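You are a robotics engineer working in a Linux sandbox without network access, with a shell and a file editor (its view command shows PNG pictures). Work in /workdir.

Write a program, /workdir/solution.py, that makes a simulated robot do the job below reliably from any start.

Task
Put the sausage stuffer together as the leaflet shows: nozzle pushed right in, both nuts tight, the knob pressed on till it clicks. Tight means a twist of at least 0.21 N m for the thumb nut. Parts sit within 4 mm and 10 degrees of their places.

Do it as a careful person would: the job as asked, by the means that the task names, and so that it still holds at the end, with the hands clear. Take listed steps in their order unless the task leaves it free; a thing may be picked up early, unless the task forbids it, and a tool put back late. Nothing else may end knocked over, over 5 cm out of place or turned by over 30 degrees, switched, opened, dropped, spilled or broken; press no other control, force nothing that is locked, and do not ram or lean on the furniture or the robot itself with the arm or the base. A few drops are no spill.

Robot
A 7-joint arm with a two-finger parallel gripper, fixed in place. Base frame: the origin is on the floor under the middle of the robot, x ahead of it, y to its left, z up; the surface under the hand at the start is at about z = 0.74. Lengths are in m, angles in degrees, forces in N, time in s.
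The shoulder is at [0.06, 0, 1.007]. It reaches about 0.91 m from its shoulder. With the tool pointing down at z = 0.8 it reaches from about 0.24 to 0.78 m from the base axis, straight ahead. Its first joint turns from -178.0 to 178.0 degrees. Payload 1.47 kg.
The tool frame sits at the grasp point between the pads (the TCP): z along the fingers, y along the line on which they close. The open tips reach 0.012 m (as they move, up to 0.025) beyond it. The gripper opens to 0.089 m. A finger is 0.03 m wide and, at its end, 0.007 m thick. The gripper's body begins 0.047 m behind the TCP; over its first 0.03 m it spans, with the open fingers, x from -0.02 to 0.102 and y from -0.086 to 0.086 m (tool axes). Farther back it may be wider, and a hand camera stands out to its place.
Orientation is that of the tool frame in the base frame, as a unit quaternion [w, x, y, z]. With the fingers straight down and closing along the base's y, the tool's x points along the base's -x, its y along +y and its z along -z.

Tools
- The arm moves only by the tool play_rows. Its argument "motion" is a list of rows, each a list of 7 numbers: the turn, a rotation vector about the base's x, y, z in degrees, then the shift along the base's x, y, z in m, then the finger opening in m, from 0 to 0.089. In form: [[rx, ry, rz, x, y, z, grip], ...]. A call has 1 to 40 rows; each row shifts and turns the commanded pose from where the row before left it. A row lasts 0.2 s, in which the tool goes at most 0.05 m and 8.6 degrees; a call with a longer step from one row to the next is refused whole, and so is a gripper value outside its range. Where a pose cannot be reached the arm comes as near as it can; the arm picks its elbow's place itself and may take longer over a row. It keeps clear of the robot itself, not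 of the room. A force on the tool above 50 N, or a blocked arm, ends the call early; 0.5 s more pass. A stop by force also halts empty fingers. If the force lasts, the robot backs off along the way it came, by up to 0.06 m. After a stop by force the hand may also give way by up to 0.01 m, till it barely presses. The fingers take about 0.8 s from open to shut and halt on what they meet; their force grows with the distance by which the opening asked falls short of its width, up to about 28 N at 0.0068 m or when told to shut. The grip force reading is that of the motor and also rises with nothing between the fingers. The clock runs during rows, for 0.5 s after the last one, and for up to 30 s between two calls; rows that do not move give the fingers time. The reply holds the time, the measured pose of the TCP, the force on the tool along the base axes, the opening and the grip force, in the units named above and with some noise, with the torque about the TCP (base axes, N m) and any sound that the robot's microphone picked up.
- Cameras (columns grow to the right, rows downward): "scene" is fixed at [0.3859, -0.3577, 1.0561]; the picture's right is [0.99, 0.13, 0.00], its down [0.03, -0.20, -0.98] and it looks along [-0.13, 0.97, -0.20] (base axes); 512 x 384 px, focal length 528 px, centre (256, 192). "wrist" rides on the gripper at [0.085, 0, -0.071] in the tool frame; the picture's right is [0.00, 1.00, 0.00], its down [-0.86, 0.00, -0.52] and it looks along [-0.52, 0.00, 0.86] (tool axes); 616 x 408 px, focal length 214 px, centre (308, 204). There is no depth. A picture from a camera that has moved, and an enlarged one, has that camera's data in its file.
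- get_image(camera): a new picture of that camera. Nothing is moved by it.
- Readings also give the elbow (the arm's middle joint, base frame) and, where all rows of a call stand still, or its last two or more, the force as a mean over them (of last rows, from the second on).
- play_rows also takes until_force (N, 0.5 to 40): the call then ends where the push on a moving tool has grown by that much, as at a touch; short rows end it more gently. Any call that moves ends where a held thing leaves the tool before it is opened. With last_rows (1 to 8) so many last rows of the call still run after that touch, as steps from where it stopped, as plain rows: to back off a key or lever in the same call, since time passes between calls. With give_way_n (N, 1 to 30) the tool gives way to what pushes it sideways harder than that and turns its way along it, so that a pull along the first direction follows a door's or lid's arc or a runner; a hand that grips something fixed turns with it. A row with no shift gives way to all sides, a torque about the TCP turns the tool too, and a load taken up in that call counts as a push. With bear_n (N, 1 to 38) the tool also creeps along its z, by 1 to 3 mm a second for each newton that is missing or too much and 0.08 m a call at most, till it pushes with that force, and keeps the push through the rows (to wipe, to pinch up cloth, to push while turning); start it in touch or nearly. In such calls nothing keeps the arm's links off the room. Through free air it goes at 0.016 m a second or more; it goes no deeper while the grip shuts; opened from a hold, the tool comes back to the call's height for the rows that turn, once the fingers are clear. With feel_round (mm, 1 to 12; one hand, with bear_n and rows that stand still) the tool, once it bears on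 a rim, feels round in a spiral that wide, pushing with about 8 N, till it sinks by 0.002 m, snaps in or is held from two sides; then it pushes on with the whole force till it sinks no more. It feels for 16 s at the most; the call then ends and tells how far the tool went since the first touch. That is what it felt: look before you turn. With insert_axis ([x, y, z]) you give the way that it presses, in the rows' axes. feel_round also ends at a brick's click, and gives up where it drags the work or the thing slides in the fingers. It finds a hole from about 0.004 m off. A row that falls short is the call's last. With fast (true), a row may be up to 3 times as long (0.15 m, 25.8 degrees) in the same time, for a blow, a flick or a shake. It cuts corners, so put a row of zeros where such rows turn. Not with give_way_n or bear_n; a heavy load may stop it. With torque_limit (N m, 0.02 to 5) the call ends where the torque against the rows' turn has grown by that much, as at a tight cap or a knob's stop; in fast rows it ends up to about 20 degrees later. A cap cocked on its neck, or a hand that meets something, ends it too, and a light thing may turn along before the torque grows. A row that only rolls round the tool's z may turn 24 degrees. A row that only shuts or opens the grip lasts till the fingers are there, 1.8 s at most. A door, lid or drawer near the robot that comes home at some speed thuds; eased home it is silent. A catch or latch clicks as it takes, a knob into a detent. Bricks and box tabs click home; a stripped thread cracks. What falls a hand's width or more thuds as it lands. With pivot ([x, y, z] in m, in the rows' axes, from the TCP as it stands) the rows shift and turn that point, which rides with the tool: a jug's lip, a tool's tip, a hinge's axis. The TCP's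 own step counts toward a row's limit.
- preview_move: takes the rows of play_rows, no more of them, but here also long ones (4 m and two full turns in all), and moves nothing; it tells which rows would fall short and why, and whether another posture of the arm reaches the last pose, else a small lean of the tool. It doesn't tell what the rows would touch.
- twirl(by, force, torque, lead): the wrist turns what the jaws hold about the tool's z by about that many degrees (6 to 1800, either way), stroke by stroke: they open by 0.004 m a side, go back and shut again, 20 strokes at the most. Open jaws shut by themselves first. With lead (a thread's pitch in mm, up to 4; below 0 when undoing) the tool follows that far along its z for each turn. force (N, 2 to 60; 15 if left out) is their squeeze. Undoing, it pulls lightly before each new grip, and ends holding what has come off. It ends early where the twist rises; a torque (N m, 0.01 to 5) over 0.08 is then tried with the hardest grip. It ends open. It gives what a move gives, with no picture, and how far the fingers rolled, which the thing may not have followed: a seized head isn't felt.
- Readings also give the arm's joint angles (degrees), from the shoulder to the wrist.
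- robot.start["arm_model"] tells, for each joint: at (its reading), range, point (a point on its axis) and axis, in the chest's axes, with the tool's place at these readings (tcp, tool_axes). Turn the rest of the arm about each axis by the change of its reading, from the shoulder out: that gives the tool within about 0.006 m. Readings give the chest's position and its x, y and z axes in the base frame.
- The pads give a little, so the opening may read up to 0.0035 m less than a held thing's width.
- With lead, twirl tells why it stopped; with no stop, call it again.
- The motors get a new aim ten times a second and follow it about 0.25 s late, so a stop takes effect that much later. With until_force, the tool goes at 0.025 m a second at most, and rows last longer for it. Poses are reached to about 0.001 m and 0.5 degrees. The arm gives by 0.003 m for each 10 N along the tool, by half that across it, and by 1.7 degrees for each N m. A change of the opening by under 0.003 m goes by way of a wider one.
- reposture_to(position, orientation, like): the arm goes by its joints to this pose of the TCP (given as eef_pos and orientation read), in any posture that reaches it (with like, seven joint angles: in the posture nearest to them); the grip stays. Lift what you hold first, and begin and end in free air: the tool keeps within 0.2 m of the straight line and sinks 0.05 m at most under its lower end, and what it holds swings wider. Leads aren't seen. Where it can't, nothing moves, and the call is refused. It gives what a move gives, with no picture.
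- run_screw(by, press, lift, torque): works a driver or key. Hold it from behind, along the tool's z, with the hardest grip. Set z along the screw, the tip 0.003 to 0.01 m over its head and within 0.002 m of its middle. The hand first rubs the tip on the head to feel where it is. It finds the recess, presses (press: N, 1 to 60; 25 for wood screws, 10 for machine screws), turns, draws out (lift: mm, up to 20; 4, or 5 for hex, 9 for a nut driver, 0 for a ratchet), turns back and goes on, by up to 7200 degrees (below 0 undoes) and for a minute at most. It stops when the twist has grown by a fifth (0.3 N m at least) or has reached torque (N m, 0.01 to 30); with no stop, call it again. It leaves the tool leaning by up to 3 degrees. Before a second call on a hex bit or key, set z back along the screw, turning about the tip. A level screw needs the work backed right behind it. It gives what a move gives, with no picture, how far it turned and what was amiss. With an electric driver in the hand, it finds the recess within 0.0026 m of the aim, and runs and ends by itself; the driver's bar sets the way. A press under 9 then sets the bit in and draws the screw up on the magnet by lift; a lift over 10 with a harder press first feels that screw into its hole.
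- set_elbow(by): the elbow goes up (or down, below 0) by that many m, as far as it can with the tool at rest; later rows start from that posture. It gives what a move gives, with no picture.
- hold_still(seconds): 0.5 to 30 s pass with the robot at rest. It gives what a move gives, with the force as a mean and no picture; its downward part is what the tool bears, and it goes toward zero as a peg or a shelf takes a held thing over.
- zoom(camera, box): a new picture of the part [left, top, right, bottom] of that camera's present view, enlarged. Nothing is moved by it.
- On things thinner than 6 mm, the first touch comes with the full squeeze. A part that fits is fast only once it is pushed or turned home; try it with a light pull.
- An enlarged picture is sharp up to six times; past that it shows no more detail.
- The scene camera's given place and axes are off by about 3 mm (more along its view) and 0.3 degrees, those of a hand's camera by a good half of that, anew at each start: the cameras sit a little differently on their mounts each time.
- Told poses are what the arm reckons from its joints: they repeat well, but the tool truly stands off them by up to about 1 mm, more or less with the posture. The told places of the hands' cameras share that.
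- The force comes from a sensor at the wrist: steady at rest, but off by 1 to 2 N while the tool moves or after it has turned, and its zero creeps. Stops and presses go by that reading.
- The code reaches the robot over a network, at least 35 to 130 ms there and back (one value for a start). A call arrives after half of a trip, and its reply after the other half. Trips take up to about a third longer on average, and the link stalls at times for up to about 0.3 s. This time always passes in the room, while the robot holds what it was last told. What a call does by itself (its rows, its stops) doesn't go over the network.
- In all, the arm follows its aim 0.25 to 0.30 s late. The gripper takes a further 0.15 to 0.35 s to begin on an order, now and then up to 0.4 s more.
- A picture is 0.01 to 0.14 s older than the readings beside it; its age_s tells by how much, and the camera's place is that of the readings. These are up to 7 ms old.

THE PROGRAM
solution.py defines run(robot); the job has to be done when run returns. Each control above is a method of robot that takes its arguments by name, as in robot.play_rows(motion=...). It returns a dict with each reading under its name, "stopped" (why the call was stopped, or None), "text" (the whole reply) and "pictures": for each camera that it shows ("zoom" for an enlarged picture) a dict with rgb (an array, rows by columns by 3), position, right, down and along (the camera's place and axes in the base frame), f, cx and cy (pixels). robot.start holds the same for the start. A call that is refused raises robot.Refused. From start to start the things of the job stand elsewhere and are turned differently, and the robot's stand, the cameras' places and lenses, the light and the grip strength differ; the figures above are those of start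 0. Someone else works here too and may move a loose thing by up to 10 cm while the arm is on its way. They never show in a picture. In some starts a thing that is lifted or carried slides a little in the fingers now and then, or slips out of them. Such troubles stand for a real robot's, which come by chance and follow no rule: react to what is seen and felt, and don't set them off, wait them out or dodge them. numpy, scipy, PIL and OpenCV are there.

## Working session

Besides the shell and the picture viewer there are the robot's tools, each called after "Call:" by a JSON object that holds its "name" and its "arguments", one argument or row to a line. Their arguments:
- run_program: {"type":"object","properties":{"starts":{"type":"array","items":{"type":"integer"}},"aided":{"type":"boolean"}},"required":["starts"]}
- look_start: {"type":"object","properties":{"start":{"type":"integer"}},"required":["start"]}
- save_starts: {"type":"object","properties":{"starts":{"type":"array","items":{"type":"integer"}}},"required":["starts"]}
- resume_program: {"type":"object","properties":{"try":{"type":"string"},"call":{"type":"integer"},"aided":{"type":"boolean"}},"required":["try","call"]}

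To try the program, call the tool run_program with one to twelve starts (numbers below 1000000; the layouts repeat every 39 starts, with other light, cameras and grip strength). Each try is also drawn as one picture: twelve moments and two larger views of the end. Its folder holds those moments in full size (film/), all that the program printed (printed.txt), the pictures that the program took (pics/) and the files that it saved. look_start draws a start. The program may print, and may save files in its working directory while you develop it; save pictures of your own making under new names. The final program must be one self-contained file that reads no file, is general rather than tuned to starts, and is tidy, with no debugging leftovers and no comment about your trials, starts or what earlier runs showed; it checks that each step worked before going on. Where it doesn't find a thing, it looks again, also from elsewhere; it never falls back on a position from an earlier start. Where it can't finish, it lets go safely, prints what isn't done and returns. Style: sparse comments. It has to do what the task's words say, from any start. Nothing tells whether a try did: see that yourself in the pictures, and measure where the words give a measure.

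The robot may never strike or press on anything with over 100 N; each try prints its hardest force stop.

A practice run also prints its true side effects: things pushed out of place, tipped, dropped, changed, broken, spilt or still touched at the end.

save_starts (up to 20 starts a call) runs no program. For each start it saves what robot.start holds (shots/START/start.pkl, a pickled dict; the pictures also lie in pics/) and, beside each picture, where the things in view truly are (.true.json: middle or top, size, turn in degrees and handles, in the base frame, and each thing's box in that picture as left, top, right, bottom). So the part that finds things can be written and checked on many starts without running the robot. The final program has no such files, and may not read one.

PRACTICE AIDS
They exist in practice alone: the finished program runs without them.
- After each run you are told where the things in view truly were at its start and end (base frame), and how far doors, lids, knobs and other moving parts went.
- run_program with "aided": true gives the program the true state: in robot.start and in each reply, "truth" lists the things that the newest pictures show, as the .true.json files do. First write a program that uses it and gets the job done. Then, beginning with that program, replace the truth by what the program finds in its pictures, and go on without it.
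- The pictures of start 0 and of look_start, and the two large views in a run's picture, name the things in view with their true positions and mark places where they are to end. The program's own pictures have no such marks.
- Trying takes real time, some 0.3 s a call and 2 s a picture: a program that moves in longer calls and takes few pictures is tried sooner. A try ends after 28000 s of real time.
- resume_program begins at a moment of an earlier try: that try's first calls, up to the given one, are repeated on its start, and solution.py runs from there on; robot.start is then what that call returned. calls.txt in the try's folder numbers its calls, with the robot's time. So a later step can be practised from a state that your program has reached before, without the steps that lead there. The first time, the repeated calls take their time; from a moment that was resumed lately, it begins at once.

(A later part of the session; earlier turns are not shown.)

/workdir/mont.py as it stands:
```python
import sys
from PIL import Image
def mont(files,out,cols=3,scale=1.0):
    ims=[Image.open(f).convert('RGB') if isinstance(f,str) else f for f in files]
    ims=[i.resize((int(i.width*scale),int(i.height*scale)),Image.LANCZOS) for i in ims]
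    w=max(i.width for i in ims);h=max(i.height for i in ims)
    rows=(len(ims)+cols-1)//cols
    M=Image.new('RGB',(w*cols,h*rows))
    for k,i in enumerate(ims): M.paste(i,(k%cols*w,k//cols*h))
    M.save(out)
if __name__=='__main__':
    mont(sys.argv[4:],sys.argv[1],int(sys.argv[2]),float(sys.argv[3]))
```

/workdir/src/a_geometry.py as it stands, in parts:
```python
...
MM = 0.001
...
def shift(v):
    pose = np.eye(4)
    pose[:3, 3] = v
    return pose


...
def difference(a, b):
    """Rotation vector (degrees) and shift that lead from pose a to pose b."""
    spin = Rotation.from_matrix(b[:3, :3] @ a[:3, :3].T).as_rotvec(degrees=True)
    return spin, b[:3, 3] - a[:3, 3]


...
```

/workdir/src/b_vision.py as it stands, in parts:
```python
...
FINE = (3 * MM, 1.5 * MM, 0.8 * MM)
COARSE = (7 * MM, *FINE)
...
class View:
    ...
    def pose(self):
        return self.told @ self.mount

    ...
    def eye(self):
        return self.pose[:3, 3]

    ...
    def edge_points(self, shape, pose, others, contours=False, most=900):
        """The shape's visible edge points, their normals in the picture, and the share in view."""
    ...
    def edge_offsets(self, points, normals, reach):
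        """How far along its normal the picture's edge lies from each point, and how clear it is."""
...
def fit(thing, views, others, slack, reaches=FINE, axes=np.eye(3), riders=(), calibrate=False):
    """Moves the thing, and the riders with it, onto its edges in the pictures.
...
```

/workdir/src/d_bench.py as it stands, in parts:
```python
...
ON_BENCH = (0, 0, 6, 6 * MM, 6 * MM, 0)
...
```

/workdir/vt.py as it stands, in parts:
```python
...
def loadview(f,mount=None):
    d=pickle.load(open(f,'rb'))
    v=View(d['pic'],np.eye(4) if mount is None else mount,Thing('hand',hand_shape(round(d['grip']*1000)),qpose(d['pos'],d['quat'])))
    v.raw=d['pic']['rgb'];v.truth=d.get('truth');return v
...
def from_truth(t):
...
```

```bash
cd /workdir; cat src/f_job.py src/z_dev.py
```

```text
# ---------------------------------------------------------------- the job

TOUCH = 6
TIGHTENING = 0.3
THREAD_PITCH = 1.25
IN_FINGERS = (2, 10, 2, 6 * MM, 1 * MM, 6 * MM)


class Job:
    def __init__(self, robot):
        self.arm, self.bench = Arm(robot), Bench()
        self.planner = Planner(self.bench)
        self.load = None        # the part in the fingers
        self.hold = None        # its pose in the tool frame
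        self.hold_seen = None   # that pose as the camera saw it

    # ------------------------------------------------------------ moving

    def travel(self, goal):
        arm = self.arm
        route = self.planner.route(arm.aim, goal, arm.opening if self.load is None else self.load.width,
                                   self.load, self.hold, CRUISE if self.load is None else 0)
        if route is None:
            raise Upset('there is no free way')
        arm.follow(route, 0.045 if self.load is None else 0.03, rest=1)
        if np.linalg.norm(difference(arm.pose, goal)[1]) > 6 * MM:
            raise Upset('the hand did not arrive')

    def withdraw(self):
        """Opens the fingers a little and goes straight up."""
        arm = self.arm
        if arm.opening < arm.width:
            arm.grip(max(arm.width, self.load.width if self.load else 0) + 0.012)
        self.load = None
        arm.nudge(Z * max(CRUISE + 0.03 - arm.aim[2, 3], 0), 0.02)

    # ------------------------------------------------------------ looking

    def survey(self):
        """Finds the board and the frame, and calibrates the hand's camera on the frame."""
        arm, bench, frame = self.arm, self.bench, self.bench.frame
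        home = self.planner.lookout(arm.pose[:3, 3], 1.08, 0)
        arm.repose(home)
        views = list(arm.first_views.values())
        for direction in (0, 60, -60, 0):
            if bench.find_board(views):
                break
            arm.repose(self.planner.lookout(SHOULDER + heading(direction) * 0.45, 1.12, 0, 15))
            views.append(arm.look())
        else:
            raise Failure('the board is not to be seen')
        for x in (0, -0.15, 0.15):
            self.overlook(x, 1.05, 0)
            views = [arm.look()]
            bench.find_board(views)
            found = bench.search(frame, views)
            if found and found[0][0] > FOUND:
                frame.pose = found[0][1]
                break
        else:
            raise Failure('the frame is not to be seen')
        views = []
        for side in (-110, 0, 110):
            self.travel(self.planner.lookout(frame.centre, 0.99, side))
            views.append(arm.look(frame.points))
        bench.sharpen(frame, views, True)
        fit(frame, views, [], ON_BENCH, COARSE, calibrate=True)

    def overlook(self, x, height, turned):
        """Takes the camera over the board, x from its middle."""
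        board = self.bench.board.pose
        spot = apply(board, X * x)
        side = wrap(bearing(board[:3, 1]) - bearing(spot - SHOULDER))
        self.travel(self.planner.lookout(spot, height, np.clip(side + turned, -130, 130), 15))

    def locate(self):
        """Searches the bench, from more and more sides, for the parts that are lost."""
        arm, bench = self.arm, self.bench
        for height, turned, stops in ((1.05, 0, (0.25, 0, -0.25)), (1.0, 70, (-0.3, -0.1, 0.1, 0.3)),
                                      (1.0, -70, (0.3, 0.1, -0.1, -0.3))):
            if all(part.pose is not None for part in bench.parts):
                return
            views = []
            for x in stops:
                self.overlook(x, height, turned)
                corners = [(x + dx, dy, dz) for dx in (-0.22, 0.22) for dy in (-0.19, 0.16) for dz in (0, 0.08)]
                views.append(arm.look(apply(bench.board.pose, np.array(corners))))
            fit(bench.board, views, bench.others(), (0, 0, 1, 0.01, 0.01, 0), COARSE)
            for part in bench.parts:
                if part.pose is None:
                    self.identify(part, views)
            if bench.cradle.pose is None and bench.nozzle.pose is not None:
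                nozzle = bench.nozzle.pose
                bench.cradle.pose = shift(nozzle[:3, 3]) @ turn(Z * (facing(nozzle) + 90)) @ turn(X * 90)
        lost = [part.name for part in bench.parts if part.pose is None]
        if lost:
            raise Failure('not to be seen: ' + ', '.join(lost))

    def identify(self, part, views):
        for score, pose in self.bench.search(part, views)[:4]:
            part.pose, part.views = pose, []
            if score > 0.5 and abs(part.tilt - part.tilts[0]) < 5 or self.study(part):
                return

    def study(self, part):
        """Works out from two sides how the part lies; False if it is not there."""
        arm, bench, centre = self.arm, self.bench, part.centre
        box = centre + (part.radius + 0.02) * np.r_[np.eye(3), -np.eye(3)]
        part.views = []
        for side in (-55, 55):
            self.travel(self.planner.lookout(centre, CRUISE, side))
            part.views.append(arm.look(box))
        score, part.pose = bench.match(part, part.views, centre, 8 * part.grain, (*part.tilts, 68, 112))
        if score < FOUND:
            part.pose = None
        return part.pose is not None

    def check_surroundings(self, *skipped):
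        """Makes sure that the things in view still stand where they were seen."""
        bench, view = self.bench, self.arm.look()
        for part in bench.loose(*skipped):
            score, share = bench.score(part, [view], grain=4 * MM)
            if share > 0.6 and score < 0.3:
                self.refit(part)

    def refit(self, part):
        """Takes a close picture of a loose part and corrects its pose."""
        bench, view = self.bench, self.arm.look(part.points)
        views = [view] if part.level else [*part.views, view]
        fit(part, views, bench.others(part), ON_BENCH if part.level else ANY_WAY, COARSE)
        if len(part.spins) > 2:
            bench.sharpen(part, views, part.level)
        if bench.score(part, [view])[0] < 0.8 * FOUND:
            part.pose = None
            raise Upset(f'the {part.name} is not where it was')

    def refit_assembly(self, base, view):
        """Corrects the pose of what is built so far, and then that of its piece base."""
        bench, frame = self.bench, self.bench.frame
        riders = [part for part in bench.parts if part.seat]
        fit(frame, [view], bench.others(), (0, 0, 2, 3 * MM, 3 * MM, 0), riders=riders)
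        fit(base, [view], bench.others(), (0, 0, 1, 0.5 * MM, 0.5 * MM, 0), FINE[1:])

    def see_load(self, prior):
        """The pose of the held part in the tool frame, as a new picture shows it."""
        arm, load, tool = self.arm, self.load, self.arm.pose
        load.pose = tool @ prior
        view = arm.look(np.r_[load.points - 0.008, load.points + 0.008])
        fit(load, [view], self.bench.others(), IN_FINGERS, COARSE, tool[:3, :3])
        seen, load.pose = inverse(tool) @ load.pose, tool @ self.hold
        return seen

    def check_hold(self):
        """Follows the part if it has slid in the fingers."""
        if self.arm.width < self.load.width - 6 * MM:
            raise Upset(f'the {self.load.name} is out of the fingers')
        seen = self.see_load(self.hold_seen)
        spin, slide = difference(self.hold_seen, seen)
        log('   hold', self.load.name, np.round(spin, 1), np.round(slide * 1000, 1))
        if np.linalg.norm(slide) > 1.2 * MM or abs(spin[1]) > 2:
            self.hold, self.hold_seen = seen @ inverse(self.hold_seen) @ self.hold, seen
        self.load.pose = self.arm.pose @ self.hold

    # ------------------------------------------------------------ handling

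    def choose(self, part, seats):
        """A plan to bring the part to a seat, after moving aside what stands in the way."""
        def plan(skipped=()):
            return self.planner.plan(part, seats, self.arm.aim, skipped=skipped)

        chosen = plan()
        if chosen:
            return chosen
        blockers = sorted(self.bench.loose(part), key=lambda other: -np.linalg.norm(other.centre - part.centre))
        if not plan(blockers):
            raise Upset(f'the {part.name} cannot be reached')
        for other in list(blockers):
            if plan([blocker for blocker in blockers if blocker is not other]):
                blockers.remove(other)
        for other in blockers:
            self.park(other, [part])
        chosen = plan()
        if not chosen:
            raise Upset(f'the {part.name} is still hemmed in')
        return chosen

    def take(self, part, seats):
        """Picks the part up with a grip that suits one of the seats, and returns the plan."""
        arm, planner = self.arm, self.planner
        plan = self.choose(part, seats)
        for _ in range(4):
            hover = planner.hover(part, plan.pick, plan.opening)
            arm.opening = plan.opening
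            self.travel(hover)
            self.refit(part)
            self.check_surroundings(part)
            plan = self.choose(part, seats)
            spin, slide = difference(arm.aim, planner.hover(part, plan.pick, plan.opening))
            if np.linalg.norm(slide) < 0.01 and np.linalg.norm(spin) < 8:
                break
        else:
            raise Upset(f'the {part.name} does not keep still')
        report(part, 'before pick')
        arm.opening = plan.opening
        arm.place_exactly(planner.hover(part, plan.pick, plan.opening))
        if arm.feel(plan.pick, TOUCH) and arm.pose[2, 3] > plan.pick[2, 3] + 2 * MM:
            raise Upset(f'the fingers met something on the way to the {part.name}')
        arm.place_exactly(plan.pick)
        self.load = part
        arm.grip(0)
        if abs(arm.width - part.width) > 4 * MM:
            raise Upset(f'the fingers missed the {part.name}')
        self.hold = self.centred(part, inverse(arm.pose) @ part.pose)
        self.hold_seen = self.see_load(self.hold)
        log('   ref', part.name, *[np.round(v * k, 1) for v, k in zip(difference(self.hold, self.hold_seen), (1, 1000))])
        return plan

    @staticmethod
    def centred(part, hold):
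        """The part's pose in the tool frame once the pads have squared it up."""
        middle = Z * part.held.mean()
        for axis in (2, 0)[:1 + part.oblong]:
            squared = swing(hold[:3, axis], hold[:3, axis] * [1, 0, 1])
            hold = shift(apply(hold, middle)) @ squared @ shift(-apply(hold, middle)) @ hold
        return shift(-Y * apply(hold, middle)[1]) @ hold

    def aims(self, seat, gap):
        """The tool poses with the load in the seat and with it just before the seat's mouth."""
        target = seat.pose @ inverse(self.hold)
        way = seat.pose[:3, 2] if seat.depth else Z
        return target, shift(way * (seat.depth + gap)) @ target, way

    def shortfall(self, seat):
        target, _, way = self.aims(seat, 0)
        return (self.arm.pose[:3, 3] - target[:3, 3]) @ way

    def insert(self, seat):
        """Brings the load to the seat and slides it in as far as it goes."""
        arm = self.arm
        self.travel(self.aims(seat, 0.015)[1])
        for attempt in range(4):
            self.check_hold()
            if seat.depth:
                mouth = apply(seat.pose, Z * seat.depth)
                reach = max(self.load.radius, 0.05)
                self.refit_assembly(seat.base, arm.look(mouth + reach * np.r_[np.eye(3), -np.eye(3)]))
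                report(seat.base, 'as base')
            target, entry, way = self.aims(seat, 0.004)
            arm.place_exactly(entry)
            arm.feel(shift(-way * 4 * MM) @ arm.aim @ inverse(entry) @ target, TOUCH)
            if self.shortfall(seat) > 2 * MM:
                self.check_hold()
            log('   short', self.load.name, round(self.shortfall(seat) * 1000, 1))
            if self.shortfall(seat) > 2 * MM and seat.depth and attempt:
                arm.play(np.zeros((2, 6)), bear_n=10, feel_round=3, insert_axis=(-way).tolist())
                arm.feel(shift(-way * (self.shortfall(seat) + 4 * MM)) @ arm.aim, TOUCH)
            if self.shortfall(seat) < 2 * MM:
                return
            arm.nudge(way * (seat.depth + 0.015 - self.shortfall(seat)), 0.008)
        raise Upset(f'the {self.load.name} does not go in')

    def release(self, opening):
        arm, part = self.arm, self.load
        part.pose = arm.pose @ self.hold
        self.load = None
        arm.grip(opening)
        top = max(thing.points[:, 2].max() for thing in (part, *self.bench.others())
                  if np.linalg.norm((thing.centre - part.centre)[:2]) < 0.01)
        arm.nudge(Z * (top + 0.015 - hand_at(arm.aim, opening).points[:, 2].min()), 0.012)

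    def carry(self, part, seats):
        plan = self.take(part, seats)
        self.arm.nudge(Z * 0.03, 0.008)
        self.check_hold()
        self.insert(plan.seat)
        opening = self.planner.room([self.arm.pose], part.width, self.bench.others(part))[1]
        self.release(opening or part.width + 0.01)
        return plan.seat

    def bring(self, part, seats):
        """Carries the part to a seat, by way of another spot if no one grip will do."""
        if not self.planner.plan(part, seats, self.arm.aim, skipped=self.bench.loose()):
            self.settle(part, self.carry(part, self.planner.stages(part, seats, self.arm.aim)))
        return self.carry(part, seats)

    def settle(self, part, seat):
        """Sees how a part that was set down on the board has come to rest."""
        part.pose = seat.pose
        if part.level:
            self.refit(part)
        elif not self.study(part):
            raise Upset(f'the {part.name} rolled away')

    def park(self, part, avoid=()):
        self.settle(part, self.carry(part, self.planner.parking(part, part.resting_tilt, avoid)))

    def make_room(self, part, seat):
        """Moves away the parts that could not be taken any more with this one in its seat."""
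        bench = self.bench
        built = [*bench.others(*bench.loose()), Thing(part.name, part.shape, seat.pose)]
        for other in bench.loose(part):
            if np.linalg.norm(other.centre - bench.frame.centre) < 0.22 and not self.planner.within_grasp(other, built):
                self.park(other)

    # ------------------------------------------------------------ the steps

    def install(self, part, seat):
        self.make_room(part, seat)
        if part.tilts[0] == 0 and part.tilt > 10:
            self.settle(part, self.bring(part, self.planner.parking(part, 0)))
        self.verify(part, self.bring(part, [seat]))

    def verify(self, part, seat):
        """Checks by sight that the part sits in its seat."""
        bench = self.bench
        part.pose = seat.pose
        view = self.arm.look(np.r_[part.points - 0.015, part.points + 0.015])
        fit(part, [view], bench.others(), (3, 3, 3, 2 * MM, 2 * MM, 2 * MM))
        off, score = np.linalg.norm(difference(seat.pose, part.pose)[1]), bench.score(part, [view])[0]
        log('   verify', part.name, np.round(difference(seat.pose, part.pose)[0], 1), np.round(difference(seat.pose, part.pose)[1] * 1000, 1), round(score, 2))
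        part.pose = seat.pose
        if part is bench.barrel or part is bench.piston:
            fit(part, [view], bench.others(), (0, 0, 2, MM, MM, 0))
        report(part, 'seated')
        part.seat = seat

    def tighten(self, nut):
        arm = self.arm
        for _ in range(6):
            grip = tool_pose(apply(nut.pose, Z * 27 * MM), bearing(nut.centre - SHOULDER) + 75)
            arm.opening = nut.width + 0.012
            if np.linalg.norm(difference(arm.aim, grip)[1][:2]) > 5 * MM or abs(station(arm.aim)[4]) > 2:
                self.travel(raised(grip, 0.035))
            sweep = np.linspace(station(arm.aim), station(raised(grip, max(arm.aim[2, 3] - grip[2, 3], 0))), 20)
            arm.follow(at_station(sweep))
            arm.feel(grip, TOUCH)
            arm.place_exactly(grip)
            arm.call('twirl', by=1800, force=15, torque=TIGHTENING, lead=THREAD_PITCH)
            nut.pose = raised(nut.pose, arm.pose[2, 3] - grip[2, 3])
            if 'rose to the torque' in arm.reading['text']:
                break
        else:
            raise Upset(f'the {nut.name} does not come tight')
        arm.nudge(Z * 0.04, 0.012)

    def press(self, knob):
        arm = self.arm
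        arm.grip(0)
        top = apply(knob.pose, Z * 34 * MM)
        pose = tool_pose(top + Z * finger_reach(0), station(arm.aim)[[1, 3]].sum())
        arm.place_exactly(raised(pose, 0.015))
        for force in (15, 25, 38):
            arm.feel(raised(pose, -0.015), force, 0.001)
            if 'click' in arm.reading['text']:
                break
        arm.nudge(Z * 0.05, 0.012)

    def steps(self):
        bench = self.bench
        frame, barrel, piston = bench.frame, bench.barrel, bench.piston

        def install(part, base, offset, depth, turns=ANY_TURN):
            return f'the {part.name} is not on', lambda: self.install(part, Seat(base, offset, depth * MM, turns))

        yield install(barrel, frame, shift(Z * 14 * MM), 14, (0,))
        yield install(bench.nozzle, barrel, OUTLET @ shift(Z * 33.5 * MM), 18, (0,))
        yield install(piston, barrel, shift(Z * 4 * MM), 106)
        yield install(bench.crossbar, frame, shift(Z * 125 * MM), 60, (0, 180))
        for nut, x in zip(bench.nuts, (POST_X, -POST_X)):
            yield install(nut, frame, shift([x, 0, 146 * MM]), 7)
            yield f'the {nut.name} is not tight', lambda nut=nut: self.tighten(nut)
        yield install(bench.ring, piston, shift(Z * 120 * MM), 47)
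        yield install(bench.knob, piston, shift(Z * 157 * MM), 10)
        yield 'the knob has not clicked', lambda: self.press(bench.knob)

    def attempt(self, step):
        for _ in range(6):
            try:
                self.locate()
                return step()
            except Upset as upset:
                print(f'trying again: {upset}')
                if self.load:
                    self.load.pose = None
                self.withdraw()
        raise Failure('too many tries')


def run(robot):
    job = Job(robot)
    steps = list(job.steps())
    try:
        job.survey()
        while steps:
            log('STEP', steps[0][0])
            job.attempt(steps[0][1])
            steps.pop(0)
        print('done')
    except (Failure, Upset, robot.Refused) as reason:
        print(f'stopped: {reason}; ' + '; '.join(name for name, _ in steps))
    job.withdraw()


# ======== development hooks (not part of the final program)
import pickle as _pk, time as _tm, sys as _sys
from PIL import Image as _Im
_LOG = open('log.txt', 'w', buffering=1)
def log(*a): print(*a, file=_LOG)
_N = [0]; _T0 = _tm.time(); _TRUTH = {}
def _note_truth(r):
    for t in r.get('truth') or []: pass
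    if r.get('truth'): _TRUTH['now'] = r['truth']
class _Robot:
    def __init__(s, r):
        s.r = r; s.Refused = r.Refused; s.start = r.start; s.last = r.start; s.n = 0
        _note_truth(r.start)
    def __getattr__(s, name):
        def f(**k):
            r = getattr(s.r, name)(**k); s.n += 1; _note_truth(r)
            fr = _sys._getframe(1); names = []
            while fr and len(names) < 12:
                names.append(fr.f_code.co_name); fr = fr.f_back
            who = '<'.join([n for n in names if n not in ('call', 'play', '<genexpr>', 'follow', '<listcomp>', 'run', '_run', '<module>', '_run_code', '_run_module_as_main')][:3])
            if name in ('get_image', 'zoom'):
                p = list(r['pictures'].values())[-1] if name == 'get_image' else r['pictures']['zoom']
                _pk.dump(dict(pic=p, pos=s.last['eef_pos'], quat=s.last['orientation'], grip=s.last['grip_width'], truth=r.get('truth'), camera=k['camera'], who=who), open(f'v{s.n:03d}.pkl', 'wb'))
                log(f'  #{s.n} pic {k["camera"]} f={p["f"]:.0f} {who}')
            elif 'eef_pos' in r:
                s.last = r
                extra = [l for l in r['text'].split('\n') if l.split(':')[0] not in ('time_s', 'eef_pos', 'orientation', 'contact_force', 'moment', 'grip_width', 'grip_force', 'joint angles', 'elbow', 'chest position', 'chest axes', "joints allow a turn about the tool's z of", 'mean force', 'stops so far') and l != r['stopped'] and l]
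                log(f'  #{s.n} {who} t={r["time_s"]:.0f}/{_tm.time()-_T0:.0f} p={r["eef_pos"]} F={r["contact_force"]} g={r["grip_width"]} q={[round(x) for x in r["joint angles"]]}', (r['stopped'] or '')[:70], *extra)
            return r
        return f
_run = run
def run(robot):
    _run(_Robot(robot))
def report(part, tag):
    tr = [t for t in _TRUTH.get('now', []) if t['name'].split()[-1] == part.name.split()[-1]]
    msg = f'   @ {part.name} {tag} c={np.round(part.centre * 1000, 1)} tilt={part.tilt:.1f} yaw={bearing(part.pose[:3, 0]):.1f}'
    if tr:
        t = min(tr, key=lambda t: np.linalg.norm(t['centre'] - part.centre))
        msg += f" ERR={np.round((part.centre - t['centre']) * 1000, 1)} true tilt={t['tilt']} yaw={t['yaw']}"
    log(msg)
```

```bash
cd /workdir; cat vt.py | head -60; cat > t_cam.py <<'EOF'
import sys, glob, pickle, numpy as np
from scipy.spatial.transform import Rotation as R
from scipy.optimize import least_squares
for run in sys.argv[1:]:
    P=[];Q=[];C=[];A=[]
    for f in sorted(glob.glob(run+'/v*.pkl')):
        d=pickle.load(open(f,'rb'))
        if d['camera']!='wrist': continue
        p=d['pic']
        P.append(d['pos']);Q.append(R.from_quat(np.roll(d['quat'],-1)).as_matrix());C.append(p['position'])
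        A.append(R.from_matrix(np.c_[p['right'],p['down'],p['along']]).as_matrix())
    P,Q,C,A=map(np.array,(P,Q,C,A))
    M=np.concatenate([np.c_[q,np.eye(3)] for q in Q]); y=(C-P).ravel()
    x,res,_,_=np.linalg.lstsq(M,y,rcond=None)
    r=(M@x-y).reshape(-1,3)*1000
    print(run,len(P),'a',np.round(x[:3]*1000,2),'b',np.round(x[3:]*1000,2),'res rms',np.round(r.std(0),2),'max',np.round(abs(r).max(0),2))
    A0=Q[0].T@A[0]
    def f(v):
        Rb=R.from_rotvec(v[:3]).as_matrix(); Ra=R.from_rotvec(v[3:]).as_matrix()@A0
        return np.concatenate([R.from_matrix((Rb@q@Ra).T@a).as_rotvec() for q,a in zip(Q,A)])
    s=least_squares(f,np.zeros(6))
    Ra=R.from_rotvec(s.x[3:]).as_matrix()@A0
    print('   Rb',np.round(np.degrees(s.x[:3]),3),'rms',np.round(np.degrees(s.fun.reshape(-1,3).std(0)),3)); print(np.round(Ra.T,4))
EOF
python3 t_cam.py runs/017_start*; ls runs | tail -8
```

```text
# offline helpers
import pickle,glob,json,time,sys
src=''.join(open(f).read() for f in sorted(glob.glob('/workdir/src/[a-y]_*.py')))
exec(compile(src,'core','exec'))
from PIL import Image
from mont import mont
def qpose(p,q):
    T=shift(p);T[:3,:3]=Rotation.from_quat([*q[1:],q[0]]).as_matrix();return T
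def loadview(f,mount=None):
    d=pickle.load(open(f,'rb'))
    v=View(d['pic'],np.eye(4) if mount is None else mount,Thing('hand',hand_shape(round(d['grip']*1000)),qpose(d['pos'],d['quat'])))
    v.raw=d['pic']['rgb'];v.truth=d.get('truth');return v
SH={'frame':FRAME,'barrel':BARREL,'nozzle':NOZZLE,'piston':PISTON,'crossbar':CROSSBAR,'nut':NUT,'ring':RING,'knob':KNOB,'board':BOARD}
def from_truth(t):
    n=t['name'].split()[-1]
    if n not in SH: return None
    th=Thing(n,SH[n]); R=turn(Z*t['yaw'])
    if n=='nozzle': R=R@turn(X*90)
    elif t['tilt']>5: R=R@turn(X*t['tilt'])
    th.pose=shift(t['centre'])@R@shift(-th.middle)
    if n=='board': th.pose[2,3]=BOARD_TOP
    elif t['tilt']<5: th.pose[2,3]=t['foot_top_z'][0]
    return th
def draw(v,things,scale=2,hand=False,col=(0,255,0)):
    im=cv2.resize(v.raw,None,fx=scale,fy=scale,interpolation=cv2.INTER_CUBIC)
    for t in things:
        if t.pose is None: continue
        p,n,_=v.edge_points(t.shape,t.pose,[o for o in things if o is not t and o.pose is not None and o.name!='board'])
        for u in v.project(p)[0]: cv2.circle(im,tuple(int(x) for x in (u*scale-0.5)*8),6,col,-1,cv2.LINE_AA,3)
    if hand:
        h=v.hand; r=h.shape.outline(apply(inverse(h.pose),v.eye))
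        u,d=v.project(apply(h.pose,r[:,:3]))
        for w in u[d>0.01]: cv2.circle(im,tuple(int(x) for x in w*scale),2,(255,0,255),-1)
    return Image.fromarray(im)
runs/017_start0 102 a [ 85.08  -0.   -70.51] b [0.11 1.49 0.92] res rms [0.21 0.16 0.22] max [1.12 0.45 0.88]
   Rb [ 0.001  0.072 -0.026] rms [0.048 0.049 0.051]
[[ 7.000e-04  1.000e+00  1.000e-04]
 [-8.559e-01  6.000e-04 -5.171e-01]
 [-5.171e-01  3.000e-04  8.559e-01]]
runs/017_start11 34 a [ 85.32  -0.12 -71.88] b [ 1.51 -0.9  -0.47] res rms [0.18 0.16 0.15] max [0.4  0.43 0.35]
   Rb [ 0.032 -0.018  0.119] rms [0.046 0.043 0.054]
[[-1.50e-03  1.00e+00 -4.00e-04]
 [-8.56e-01 -1.50e-03 -5.17e-01]
 [-5.17e-01 -4.00e-04  8.56e-01]]
runs/017_start19 84 a [ 8.505e+01 -4.000e-02 -7.077e+01] b [0.73 1.48 0.7 ] res rms [0.18 0.19 0.17] max [0.49 0.45 0.58]
   Rb [-0.123  0.019  0.046] rms [0.049 0.049 0.049]
[[-1.00e-03  1.00e+00 -1.00e-04]
 [-8.56e-01 -9.00e-04 -5.17e-01]
 [-5.17e-01 -5.00e-04  8.56e-01]]
runs/017_start22 7 a [ 8.550e+01 -5.000e-02 -6.962e+01] b [0.1  1.62 1.56] res rms [0.1  0.13 0.16] max [0.22 0.21 0.27]
   Rb [-0.073 -0.009 -0.05 ] rms [0.042 0.018 0.04 ]
[[ 2.000e-04  1.000e+00 -3.000e-04]
 [-8.560e-01  0.000e+00 -5.169e-01]
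 [-5.169e-01  3.000e-04  8.560e-01]]
016_start18
016_start19
016_start22
016_start3
017_start0
017_start11
017_start19
017_start22
```

```bash
cd /workdir; cat > t_cal.py <<'EOF'
from vt import *
NOM=shift([0.08505,0,-0.0707]); NOM[:3,:3]=np.c_[[0,1,0],[-0.856,0,-0.517],[-0.517,0,0.856]]
NOM[:3,:3]=Rotation.from_matrix(NOM[:3,:3]).as_matrix()
for run in sys.argv[1:]:
    fs=[f for f in sorted(glob.glob(run+'/v*.pkl')) if 'survey' in pickle.load(open(f,'rb')).get('who','')][-3:]
    for mode in ('told','tool'):
        mount=np.eye(4)
        vs=[loadview(f,mount) for f in fs]
        if mode=='tool':
            for v in vs: v.told=v.hand.pose@NOM
        t=[t for v in vs for t in v.truth if t['name']=='frame'][0]
        fr=from_truth(t); true=fr.pose.copy()
        fit(fr,vs,[],ON_BENCH,COARSE,calibrate=True)
        fit(fr,vs,[],ON_BENCH,FINE,calibrate=True)
        rs=[]
        for v in vs:
            p,n,_=v.edge_points(fr.shape,fr.pose,[]); o,c=v.edge_offsets(p,n,0.8*MM); rs.append(np.median(abs(o[c>0.5]))*1000)
        print(run,mode,'err',np.round(difference(true,fr.pose)[1]*1000,2),np.round(difference(true,fr.pose)[0],2),'mount',np.round(mount[:3,3]*1000,2),np.round(difference(np.eye(4),mount)[0],2),np.round(rs,2))
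EOF
python3 t_cal.py runs/017_start*
```

```text
Traceback (most recent call last):
  File "/workdir/t_cal.py", line 11, in <module>
    t=[t for v in vs for t in v.truth if t['name']=='frame'][0]
      ~~~~~~~~~~~~~~~~~~~~~~~~~~~~~~~~~~~~~~~~~~~~~~~~~~~~~~^^^
IndexError: list index out of range
```

```bash
cd /workdir; python3 -c "
import pickle,glob
d=pickle.load(open(sorted(glob.glob('runs/017_start19/v*.pkl'))[3],'rb'))
for t in d['truth']: print(t)
"
```

```text
{'name': 'stuffer barrel', 'centre': [0.272, 0.213, 0.809], 'size': [0.058, 0.08, 0.11], 'yaw': -168.0, 'tilt': 0, 'foot_top_z': [0.754, 0.864]}
{'name': 'stuffer nozzle', 'centre': [0.386, 0.41, 0.771], 'size': [0.026, 0.026, 0.088], 'yaw': -90.0, 'tilt': 90, 'foot_top_z': [0.758, 0.784]}
{'name': 'stuffer piston', 'centre': [0.381, -0.24, 0.837], 'size': [0.051, 0.049, 0.167], 'yaw': -136.0, 'tilt': 0, 'foot_top_z': [0.754, 0.921]}
{'name': 'stuffer crossbar', 'centre': [0.272, 0.068, 0.76], 'size': [0.16, 0.03, 0.013], 'yaw': -95.0, 'tilt': 0, 'foot_top_z': [0.754, 0.767]}
{'name': 'stop ring', 'centre': [0.42, 0.311, 0.763], 'size': [0.024, 0.023, 0.018], 'yaw': 28.0, 'tilt': 0, 'foot_top_z': [0.754, 0.772]}
{'name': 'thumb nut', 'centre': [0.337, 0.074, 0.763], 'size': [0.03, 0.029, 0.018], 'yaw': -173.0, 'tilt': 0, 'foot_top_z': [0.754, 0.772]}
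{'name': 'thumb nut', 'centre': [0.254, -0.083, 0.763], 'size': [0.03, 0.029, 0.018], 'yaw': -145.0, 'tilt': 0, 'foot_top_z': [0.754, 0.772]}
{'name': 'palm knob', 'centre': [0.257, -0.163, 0.771], 'size': [0.042, 0.042, 0.034], 'yaw': -88.0, 'tilt': 0, 'foot_top_z': [0.754, 0.788]}
{'name': 'stuffer frame', 'centre': [0.43, 0.14, 0.83], 'size': [0.18, 0.1, 0.153], 'yaw': -90.0, 'tilt': 0, 'foot_top_z': [0.754, 0.907]}
{'name': 'long blue board', 'centre': [0.4, 0.14, 0.756], 'size': [0.88, 0.3, 0.032], 'yaw': -90.0, 'tilt': 0, 'foot_top_z': [0.74, 0.772]}
{'name': 'sausage stuffer leaflet', 'centre': [0.672, 0.086, 0.873], 'size': [0.42, 0.193, 0.265], 'yaw': -90.0, 'tilt': 0, 'foot_top_z': [0.74, 1.005]}
```

```bash
cd /workdir; sed -i "s/t\['name'\]=='frame'/t['name']=='stuffer frame'/" t_cal.py; python3 t_cal.py runs/017_start*; cat t_hold.py; cat t_imp.py
```

```text
runs/017_start0 told err [0.99 1.14 0.  ] [0. 0. 0.] mount [-0.08 -0.4  -1.93] [-0.09  0.08  0.05] [0.18 0.15 0.22]
runs/017_start0 tool err [ 1.12 -0.49  0.  ] [ 0.    0.   -0.01] mount [-0.01 -0.18 -2.4 ] [-0.09  0.08  0.04] [0.17 0.16 0.19]
runs/017_start11 told err [0.95 0.06 0.  ] [ 0.   0.  -0.1] mount [-0.68  0.16 -1.52] [-0.24  0.19  0.12] [0.13 0.11 0.21]
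runs/017_start11 tool err [-0.75  1.    0.  ] [ 0.    0.   -0.22] mount [-0.62  0.5  -2.11] [-0.2   0.21  0.12] [0.21 0.16 0.25]
runs/017_start19 told err [-0.27  0.89  0.  ] [0.   0.   0.08] mount [-0.67 -0.07 -3.34] [-0.03 -0.06 -0.02] [0.22 0.13 0.18]
runs/017_start19 tool err [-1.19  0.19  0.  ] [0.   0.   0.13] mount [-0.87  0.2  -3.99] [-0.09 -0.02  0.01] [0.17 0.14 0.15]
runs/017_start22 told err [0.11 1.36 0.  ] [0.   0.   0.05] mount [ 0.08  2.41 -2.43] [-0.22 -0.03 -0.02] [0.15 0.14 0.16]
runs/017_start22 tool err [-0.16  0.02  0.  ] [0.   0.   0.06] mount [-0.    2.27 -3.22] [-0.19 -0.02 -0.01] [0.16 0.14 0.14]
from vt import *
import re
D=sys.argv[1]; name=None; ims=[]
L=open(D+'/log.txt').read().split('\n')
for i,l in enumerate(L):
    m=re.match(r'  #(\d+) pic .*see_load',l)
    if not m: continue
    w=L[i+1].split(); 
    nm=[x for x in w if x in SH][0]
    d=pickle.load(open(f'{D}/v{int(m[1]):03d}.pkl','rb')); T=qpose(d['pos'],d['quat'])
    tr=[t for t in d['truth'] or [] if t['name'].split()[-1]==nm]
    s=''
    if tr:
        t=min(tr,key=lambda t:np.linalg.norm(t['centre']-T[:3,3])); s=f"{np.round(apply(inverse(T),np.array(t['centre']))*1000,1)} tilt {t['tilt']} lean {station(T)[4]:.1f} relyaw {wrap(t['yaw']-bearing(T[:3,0])):.1f} g {d['grip']}"
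    print(m[1],L[i+1].strip().ljust(60),s)
    if nm in sys.argv[2:]: ims.append(Image.fromarray(d['pic']['rgb']))
if ims: mont(ims,'tmp/m.png',5,0.6)
from vt import *
import re
for D in sys.argv[1:]:
  L=open(D+'/log.txt').read().split('\n'); pos=None
  for i,l in enumerate(L):
    m=re.match(r'   @ (.*) before pick c=\[(.*?)\] tilt=(\S+) yaw=(\S+)',l)
    if m:
        nm=m[1].split()[-1]; c=np.array(m[2].split(),float)/1000; th=Thing(nm,SH[nm])
        th.pose=shift(c)@turn(Z*float(m[4]))@turn(X*float(m[3]))@shift(-th.middle); imp=None
    m=re.match(r'  #(\d+) pic .*see_load',l)
    if not m: continue
    v=loadview(f'{D}/v{int(m[1]):03d}.pkl'); T=v.hand.pose
    if imp is None:
        imp=Imprint(th,v); hold=inverse(T)@th.pose; print(nm,len(imp.rows),'self',round(imp.support(th.pose,v),2)); continue
    f=lambda P:'%s %s'%(difference(hold,inverse(T)@P)[0].round(1),(1000*(apply(inverse(T)@P,th.middle)-apply(hold,th.middle))).round(1))
    P,s=imp.track(T@hold,v); t0=time.time()
    P2,s2=imp.track(shift(Z*0.005)@turn(T[:3,1]*5,T[:3,3])@T@hold,v)
    print('   ',m[1],round(imp.support(T@hold,v),2),round(s,2),f(P),'| from off:',round(s2,2),f(P2),f'{time.time()-t0:.1f}s')
```

```bash
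cd /workdir; grep -n "STEP" runs/017_start19/log.txt; awk '/STEP the first nut is not tight/,/STEP the second nut is not on/' runs/017_start19/log.txt | cut -c1-420; awk '/STEP the second nut is not tight/,/STEP the stop ring/' runs/017_start19/log.txt | cut -c1-420;  awk '/STEP the knob is not on/,0' runs/017_start19/log.txt | cut -c1-260 | tail -24
```

```text
10:STEP the barrel is not on
71:STEP the nozzle is not on
114:STEP the piston is not on
146:STEP the crossbar is not on
191:STEP the first nut is not on
224:STEP the first nut is not tight
243:STEP the second nut is not on
292:STEP the second nut is not tight
319:STEP the stop ring is not on
367:STEP the knob is not on
398:STEP the knob has not clicked
STEP the first nut is not tight
  #167 travel<tighten<<lambda> t=254/330 p=[0.4291, 0.077, 0.9618] F=[-0.4, 0.2, 0.1] g=0.042 q=[-3, -18, 14, 136, 5, 62, -79] 
  #168 tighten<<lambda><attempt t=259/334 p=[0.4292, 0.077, 0.9619] F=[-0.2, 0.0, 0.3] g=0.042 q=[-3, -18, 14, 136, 5, 62, -79] 
  #169 feel<tighten<<lambda> t=261/336 p=[0.4296, 0.0769, 0.927] F=[0.5, 0.2, 0.3] g=0.042 q=[-3, -16, 14, 139, 4, 56, -78] 
  #170 place_exactly<tighten<<lambda> t=262/337 p=[0.4296, 0.0768, 0.9268] F=[0.2, 0.3, 0.0] g=0.042 q=[-3, -15, 14, 139, 4, 56, -78] 
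  #171 place_exactly<tighten<<lambda> t=263/338 p=[0.4296, 0.0768, 0.9268] F=[0.4, 0.2, -0.1] g=0.042 q=[-3, -15, 14, 139, 4, 56, -78] 
  #172 place_exactly<tighten<<lambda> t=264/338 p=[0.4302, 0.0776, 0.9268] F=[0.1, 0.3, -0.4] g=0.042 q=[-3, -15, 14, 139, 4, 56, -78] 
  #173 tighten<<lambda><attempt t=327/431 p=[0.4286, 0.0764, 0.9248] F=[-0.3, 0.3, 0.2] g=0.0444 q=[-60, -37, 64, 137, 36, 66, 175]  fingers rolled: 1000.0 strokes: 6
  #174 tighten<<lambda><attempt t=330/434 p=[0.4285, 0.0752, 0.9248] F=[-0.3, 0.9, 0.6] g=0.0423 q=[-107, -116, 47, 130, 84, 138, 175]  out of reach, approached as far as the arm can: row 10 (row 10: joint 2, 7 at its end (1 is at the shoulder); short by 0.001 m and 4.0 degrees)
  #175 feel<tighten<<lambda> t=330/435 p=[0.4276, 0.0734, 0.9265] F=[0.0, -0.4, 0.0] g=0.0423 q=[-107, -115, 47, 130, 83, 138, 175]  out of reach, approached as far as the arm can: row 1 (row 1: joint 2, 7 at its end (1 is at the shoulder); short by 0.001 m and 8.0 degrees)
  #176 place_exactly<tighten<<lambda> t=331/436 p=[0.4277, 0.0723, 0.9265] F=[0.0, -0.5, 0.1] g=0.0423 q=[-108, -115, 47, 130, 83, 138, 175]  out of reach, approached as far as the arm can: row 1 (row 1: joint 2, 7 at its end (1 is at the shoulder); short by 0.002 m and 8.0 degrees)
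  #177 tighten<<lambda><attempt t=394/544 p=[0.4295, 0.0769, 0.9251] F=[0.2, -0.6, -0.3] g=0.0435 q=[-73, -57, 69, 135, 53, 82, 175]  fingers rolled: 880.0 strokes: 6
  #178 tighten<<lambda><attempt t=396/547 p=[0.4289, 0.0756, 0.9258] F=[0.3, -0.2, -0.2] g=0.0423 q=[-108, -116, 47, 130, 84, 139, 176]  out of reach, approached as far as the arm can: row 8 (row 8: joint 2, 7 at its end (1 is at the shoulder); short by 0.001 m and 3.0 degrees)
  #179 feel<tighten<<lambda> t=397/547 p=[0.4284, 0.0747, 0.9257] F=[-0.4, -0.2, -0.1] g=0.0423 q=[-108, -116, 47, 130, 84, 139, 175]  out of reach, approached as far as the arm can: row 1 (row 1: joint 2, 7 at its end (1 is at the shoulder); short by 0.001 m and 8.0 degrees)
  #180 place_exactly<tighten<<lambda> t=397/548 p=[0.4278, 0.0738, 0.927] F=[-0.4, -0.1, 0.3] g=0.0423 q=[-108, -116, 47, 130, 84, 139, 176]  out of reach, approached as far as the arm can: row 1 (row 1: joint 2, 7 at its end (1 is at the shoulder); short by 0.002 m and 8.0 degrees)
  #181 place_exactly<tighten<<lambda> t=399/549 p=[0.4289, 0.0755, 0.9257] F=[-0.4, -0.1, 0.2] g=0.0423 q=[-108, -115, 47, 130, 84, 139, 175] 
  #182 place_exactly<tighten<<lambda> t=399/549 p=[0.4288, 0.0755, 0.9257] F=[-0.1, 0.1, 0.1] g=0.0423 q=[-108, -115, 47, 130, 84, 139, 175]  out of reach, approached as far as the arm can: row 1 (row 1: joint 2, 7 at its end (1 is at the shoulder); short by 0.004 m and 0.0 degrees)
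  #183 tighten<<lambda><attempt t=437/613 p=[0.4297, 0.0764, 0.9255] F=[0.3, -0.1, -0.6] g=0.0447 q=[-68, -46, 68, 135, 44, 74, 98] the twist at the wrist rose to the torque asked for fingers rolled: 289.0 strokes: 4 stopped: the twist at the wrist rose to the torque asked for
  #184 move<nudge<tighten t=438/614 p=[0.4292, 0.0766, 0.9657] F=[0.3, -0.5, -0.2] g=0.042 q=[-66, -46, 63, 131, 41, 79, 99] 
STEP the second nut is not on
STEP the second nut is not tight
  #220 travel<tighten<<lambda> t=484/680 p=[0.4297, 0.2062, 0.9624] F=[0.3, 0.2, -0.2] g=0.0415 q=[0, -10, 28, 127, 5, 62, -79] 
  #221 tighten<<lambda><attempt t=489/684 p=[0.4298, 0.2059, 0.9625] F=[0.0, 0.3, 0.2] g=0.0415 q=[0, -10, 28, 127, 5, 62, -79] 
  #222 feel<tighten<<lambda> t=491/687 p=[0.4298, 0.2063, 0.9262] F=[0.1, -0.5, -0.1] g=0.0415 q=[0, -7, 28, 131, 4, 56, -78] 
  #223 place_exactly<tighten<<lambda> t=492/688 p=[0.4299, 0.2062, 0.9266] F=[0.4, -0.2, -0.4] g=0.0415 q=[0, -7, 28, 131, 4, 56, -78] 
  #224 place_exactly<tighten<<lambda> t=493/688 p=[0.4292, 0.2052, 0.9267] F=[0.1, -0.2, -0.1] g=0.0415 q=[0, -7, 28, 131, 4, 56, -78] 
  #225 place_exactly<tighten<<lambda> t=494/689 p=[0.4309, 0.2054, 0.9276] F=[0.0, -0.2, -0.1] g=0.0415 q=[0, -7, 28, 130, 4, 56, -78] 
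  #226 tighten<<lambda><attempt t=562/783 p=[0.4289, 0.2039, 0.9277] F=[-0.1, 0.0, -0.2] g=0.0444 q=[-48, -23, 71, 130, 26, 60, 176]  fingers rolled: 1170.0 strokes: 7
  #227 tighten<<lambda><attempt t=564/787 p=[0.4295, 0.2048, 0.9264] F=[-0.4, 0.4, 0.2] g=0.0415 q=[-92, -111, 50, 123, 88, 134, 175]  out of reach, approached as far as the arm can: row 10 (row 10: joint 7 at its end (1 is at the shoulder); short by 0.0 m and 5.0 degrees)
  #228 feel<tighten<<lambda> t=565/787 p=[0.4295, 0.203, 0.9276] F=[0.2, -0.4, -0.3] g=0.0415 q=[-96, -115, 46, 123, 91, 139, 176]  out of reach, approached as far as the arm can: row 1 (row 1: joint 2, 7 at its end (1 is at the shoulder); short by 0.001 m and 7.0 degrees)
  #229 place_exactly<tighten<<lambda> t=566/788 p=[0.4288, 0.2036, 0.9275] F=[0.1, 0.0, -0.3] g=0.0415 q=[-96, -115, 46, 123, 91, 139, 176]  out of reach, approached as far as the arm can: row 1 (row 1: joint 2, 7 at its end (1 is at the shoulder); short by 0.0 m and 8.0 degrees)
  #230 place_exactly<tighten<<lambda> t=567/790 p=[0.4293, 0.2042, 0.9277] F=[0.0, -0.1, -0.3] g=0.0415 q=[-96, -116, 45, 123, 92, 140, 175] 
  #231 place_exactly<tighten<<lambda> t=568/791 p=[0.43, 0.2051, 0.9277] F=[0.0, 0.0, -0.2] g=0.0415 q=[-96, -116, 45, 122, 92, 140, 175] 
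  #232 tighten<<lambda><attempt t=632/862 p=[0.4291, 0.2038, 0.9257] F=[0.6, -0.7, -0.2] g=0.0447 q=[-7, -8, 35, 131, 6, 56, 149]  fingers rolled: 822.0 strokes: 5
  #233 tighten<<lambda><attempt t=640/868 p=[0.4289, 0.2039, 0.9252] F=[0.5, -0.8, -0.2] g=0.0415 q=[10, -6, 19, 131, 2, 56, -77] 
  #234 feel<tighten<<lambda> t=641/868 p=[0.4289, 0.204, 0.9254] F=[0.0, 0.0, -0.1] g=0.0415 q=[9, -6, 19, 131, 2, 56, -77] 
  #235 place_exactly<tighten<<lambda> t=642/869 p=[0.4289, 0.204, 0.9254] F=[-0.1, 0.0, 0.0] g=0.0415 q=[9, -6, 19, 131, 2, 56, -77] 
  #236 place_exactly<tighten<<lambda> t=643/869 p=[0.4296, 0.2049, 0.9264] F=[-0.2, 0.3, -0.3] g=0.0415 q=[10, -6, 19, 130, 2, 56, -77] 
  #237 place_exactly<tighten<<lambda> t=644/870 p=[0.4294, 0.2061, 0.9252] F=[-0.1, -0.1, -0.3] g=0.0415 q=[10, -6, 19, 130, 2, 56, -76] 
  #238 tighten<<lambda><attempt t=709/969 p=[0.4295, 0.2038, 0.9224] F=[0.0, 0.1, 0.0] g=0.0447 q=[5, -6, 23, 131, 4, 55, 152]  fingers rolled: 1130.0 strokes: 7
  #239 tighten<<lambda><attempt t=717/975 p=[0.4294, 0.2035, 0.9227] F=[-0.1, -0.1, -0.3] g=0.0415 q=[18, -6, 11, 131, 2, 55, -76] 
  #240 feel<tighten<<lambda> t=718/976 p=[0.4294, 0.2035, 0.9227] F=[0.0, 0.0, 0.0] g=0.0415 q=[18, -6, 11, 131, 2, 55, -76] 
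  #241 place_exactly<tighten<<lambda> t=719/977 p=[0.4294, 0.2035, 0.9227] F=[0.1, 0.3, 0.1] g=0.0415 q=[18, -6, 11, 131, 2, 55, -76] 
  #242 place_exactly<tighten<<lambda> t=720/977 p=[0.4298, 0.2058, 0.9217] F=[0.2, 0.0, -0.2] g=0.0415 q=[18, -6, 11, 131, 2, 54, -76] 
  #243 place_exactly<tighten<<lambda> t=721/978 p=[0.4295, 0.2056, 0.9228] F=[0.3, 0.2, 0.3] g=0.0415 q=[18, -6, 11, 131, 2, 55, -76] 
  #244 tighten<<lambda><attempt t=738/1008 p=[0.4295, 0.2035, 0.922] F=[0.3, 0.2, 0.2] g=0.0435 q=[9, -6, 20, 131, 3, 55, 94] the twist at the wrist rose to the torque asked for fingers rolled: 182.0 strokes: 3 stopped: the twist at the wrist rose to the torque asked for
  #245 move<nudge<tighten t=740/1009 p=[0.4294, 0.2036, 0.9627] F=[0.3, 0.3, -0.3] g=0.0423 q=[9, -9, 19, 127, 4, 62, 94] 
STEP the stop ring is not on
  #293 pic wrist f=845 look<see_load<check_hold
   hold knob [ 0.2  0.  -0. ] [ 1.5 -0.2 -0.2]
  #294 pic wrist f=582 look<insert<carry
   @ piston as base c=[429.3 141.4 855.5] tilt=0.0 yaw=59.2 ERR=[ 0.3  1.4 -0.5] true tilt=0 yaw=-76.0
  #295 place_exactly<insert<carry t=808/1109 p=[0.4265, 0.1402, 0.9697] F=[0.1, 0.2, 0.2] g=0.0403 q=[12, -14, 8, 131, 2, 64, 4] 
  #296 place_exactly<insert<carry t=809/1110 p=[0.4275, 0.1413, 0.9701] F=[0.2, 0.3, -0.2] g=0.0403 q=[12, -14, 8, 131, 2, 64, 5] 
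  #297 place_exactly<insert<carry t=810/1112 p=[0.4285, 0.1404, 0.9698] F=[0.0, 0.3, -0.1] g=0.0403 q=[12, -14, 8, 131, 2, 64, 4] 
  #298 feel<insert<carry t=812/1115 p=[0.4288, 0.1402, 0.9529] F=[0.5, -1.4, 2.8] g=0.0403 q=[12, -13, 8, 133, 2, 61, 5]  heard: snap
   short knob -2.8
  #299 grip<release<carry t=813/1117 p=[0.4281, 0.1404, 0.9516] F=[0.2, -0.1, 0.4] g=0.0621 q=[12, -13, 8, 133, 2, 60, 5] 
  #300 move<nudge<release t=815/1118 p=[0.4279, 0.1408, 0.9959] F=[0.3, 0.1, 0.4] g=0.0621 q=[12, -15, 8, 128, 2, 68, 5] 
  #301 pic wrist f=910 look<verify<install
   verify knob [ 0.1 -0.   0. ] [ 0.8  0.5 -2.4] 0.88
   @ knob seated c=[429.2 141.4 946. ] tilt=0.0 yaw=59.2 ERR=[-0.8  0.4  3. ] true tilt=0 yaw=-29.0
STEP the knob has not clicked
  #302 grip<press<<lambda> t=816/1121 p=[0.428, 0.1408, 0.9958] F=[0.0, -0.4, 0.0] g=0.0 q=[12, -15, 8, 128, 2, 68, 5] 
  #303 place_exactly<press<<lambda> t=817/1122 p=[0.4302, 0.1415, 1.002] F=[0.1, -0.1, 0.0] g=0.0 q=[12, -15, 8, 127, 2, 68, 5] 
  #304 place_exactly<press<<lambda> t=818/1122 p=[0.4283, 0.1414, 1.002] F=[-0.1, -0.4, 0.4] g=0.0 q=[12, -16, 8, 127, 2, 69, 5] 
  #305 place_exactly<press<<lambda> t=819/1123 p=[0.43, 0.1414, 1.003] F=[-0.3, 0.0, -0.1] g=0.0 q=[12, -15, 8, 127, 2, 69, 5] 
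  #306 feel<press<<lambda> t=825/1130 p=[0.4308, 0.1412, 0.9842] F=[-0.2, -0.4, 1.3] g=0.0 q=[12, -14, 8, 129, 2, 66, 5] stopped in row 28: the force on the tool changed by as much as was ask
  #307 feel<press<<lambda> t=829/1137 p=[0.4308, 0.1414, 0.9839] F=[-4.5, -2.9, 20.5] g=0.0 q=[12, -15, 8, 129, 2, 65, 5] 
  #308 feel<press<<lambda> t=829/1139 p=[0.4309, 0.1414, 0.9839] F=[-4.4, -2.8, 20.9] g=0.0 q=[12, -15, 8, 129, 2, 65, 5] 
  #309 move<nudge<press t=831/1142 p=[0.4289, 0.141, 1.0225] F=[0.0, 0.0, 0.2] g=0.0 q=[12, -16, 8, 124, 2, 72, 4] 
  #310 move<nudge<withdraw t=832/1142 p=[0.429, 0.1411, 1.0222] F=[-0.1, 0.0, 0.1] g=0.0 q=[12, -16, 8, 124, 2, 72, 4] 
```

```bash
cd /workdir; grep -h -o "heard.*" runs/*/log.txt runs/*/printed.txt | sort | uniq -c; grep -h "verify" runs/017_start{0,19}/log.txt | grep -v "#"; grep -h "bear_n\|insert<carry t=" runs/017_start{0,19}/log.txt | grep -v "place_exactly\|feel<\|travel<\|nudge<" | cut -c1-400; ls runs/017_start19 | grep -v pkl; python3 - <<'EOF'
import pickle
s=pickle.load(open('shots/0/start.pkl','rb'))
print({k:v for k,v in s.items() if k not in('pictures','arm_model','text')})
EOF
```

```text
      1 heard: snap
   verify barrel [-0.1  0.   1.2] [-0.3  1.2  0.1] 0.72
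   verify nozzle [ 2.  -2.   3.4] [-3.5  2.3  3.1] 0.29
   verify piston [ 0.2  0.  -0. ] [-0.1  0.7  0.3] 0.58
   verify crossbar [-0.3 -0.1  0.2] [-0.1  1.2 -0.1] 0.83
   verify first nut [ 0.1 -0.1 -0. ] [ 0.7  0.5 -0.1] 0.82
   verify barrel [-0.2  0.  -0. ] [0.3 0.2 0.1] 0.63
   verify nozzle [-0.   0.2 -0.5] [-1.   0.4 -2.3] 0.86
   verify piston [ 0.1 -0.5  0. ] [0.5 0.9 0.2] 0.71
   verify crossbar [ 0.  -0.1  0.3] [ 0.8  0.1 -0.2] 0.86
   verify first nut [-0.6 -0.2  0. ] [ 0.2 -1.3  1.4] 0.37
   verify second nut [-1.4  0.5 -0. ] [ 0.5 -2.6  1.2] 0.83
   verify stop ring [-0.3 -1.1  0. ] [-0.6 -0.3 -0.3] 0.88
   verify knob [ 0.1 -0.   0. ] [ 0.8  0.5 -2.4] 0.88
calls.txt
film
film.png
log.txt
pics
printed.txt
solution.py
{'stopped': None, 'time_s': 0.0, 'eef_pos': [0.4177, 0.1988, 1.0475], 'orientation': [-0.001, 0.001, 1.0, -0.001], 'contact_force': [0.0, 0.0, 0.0], 'moment': [0.0, 0.0, 0.0], 'grip_width': 0.0889, 'grip_force': 0.0, 'joint angles': [64.9, -16.1, -31.4, 117.7, -8.6, 76.4, -143.3], 'elbow': [0.069, -0.0461, 1.301], 'chest position': [-0.0001, -0.0001, 1.007], 'chest axes': [[1.0, 0.0, 0.0], [0.0, 1.0, 0.0], [0.0, 0.0, 1.0]]}
```

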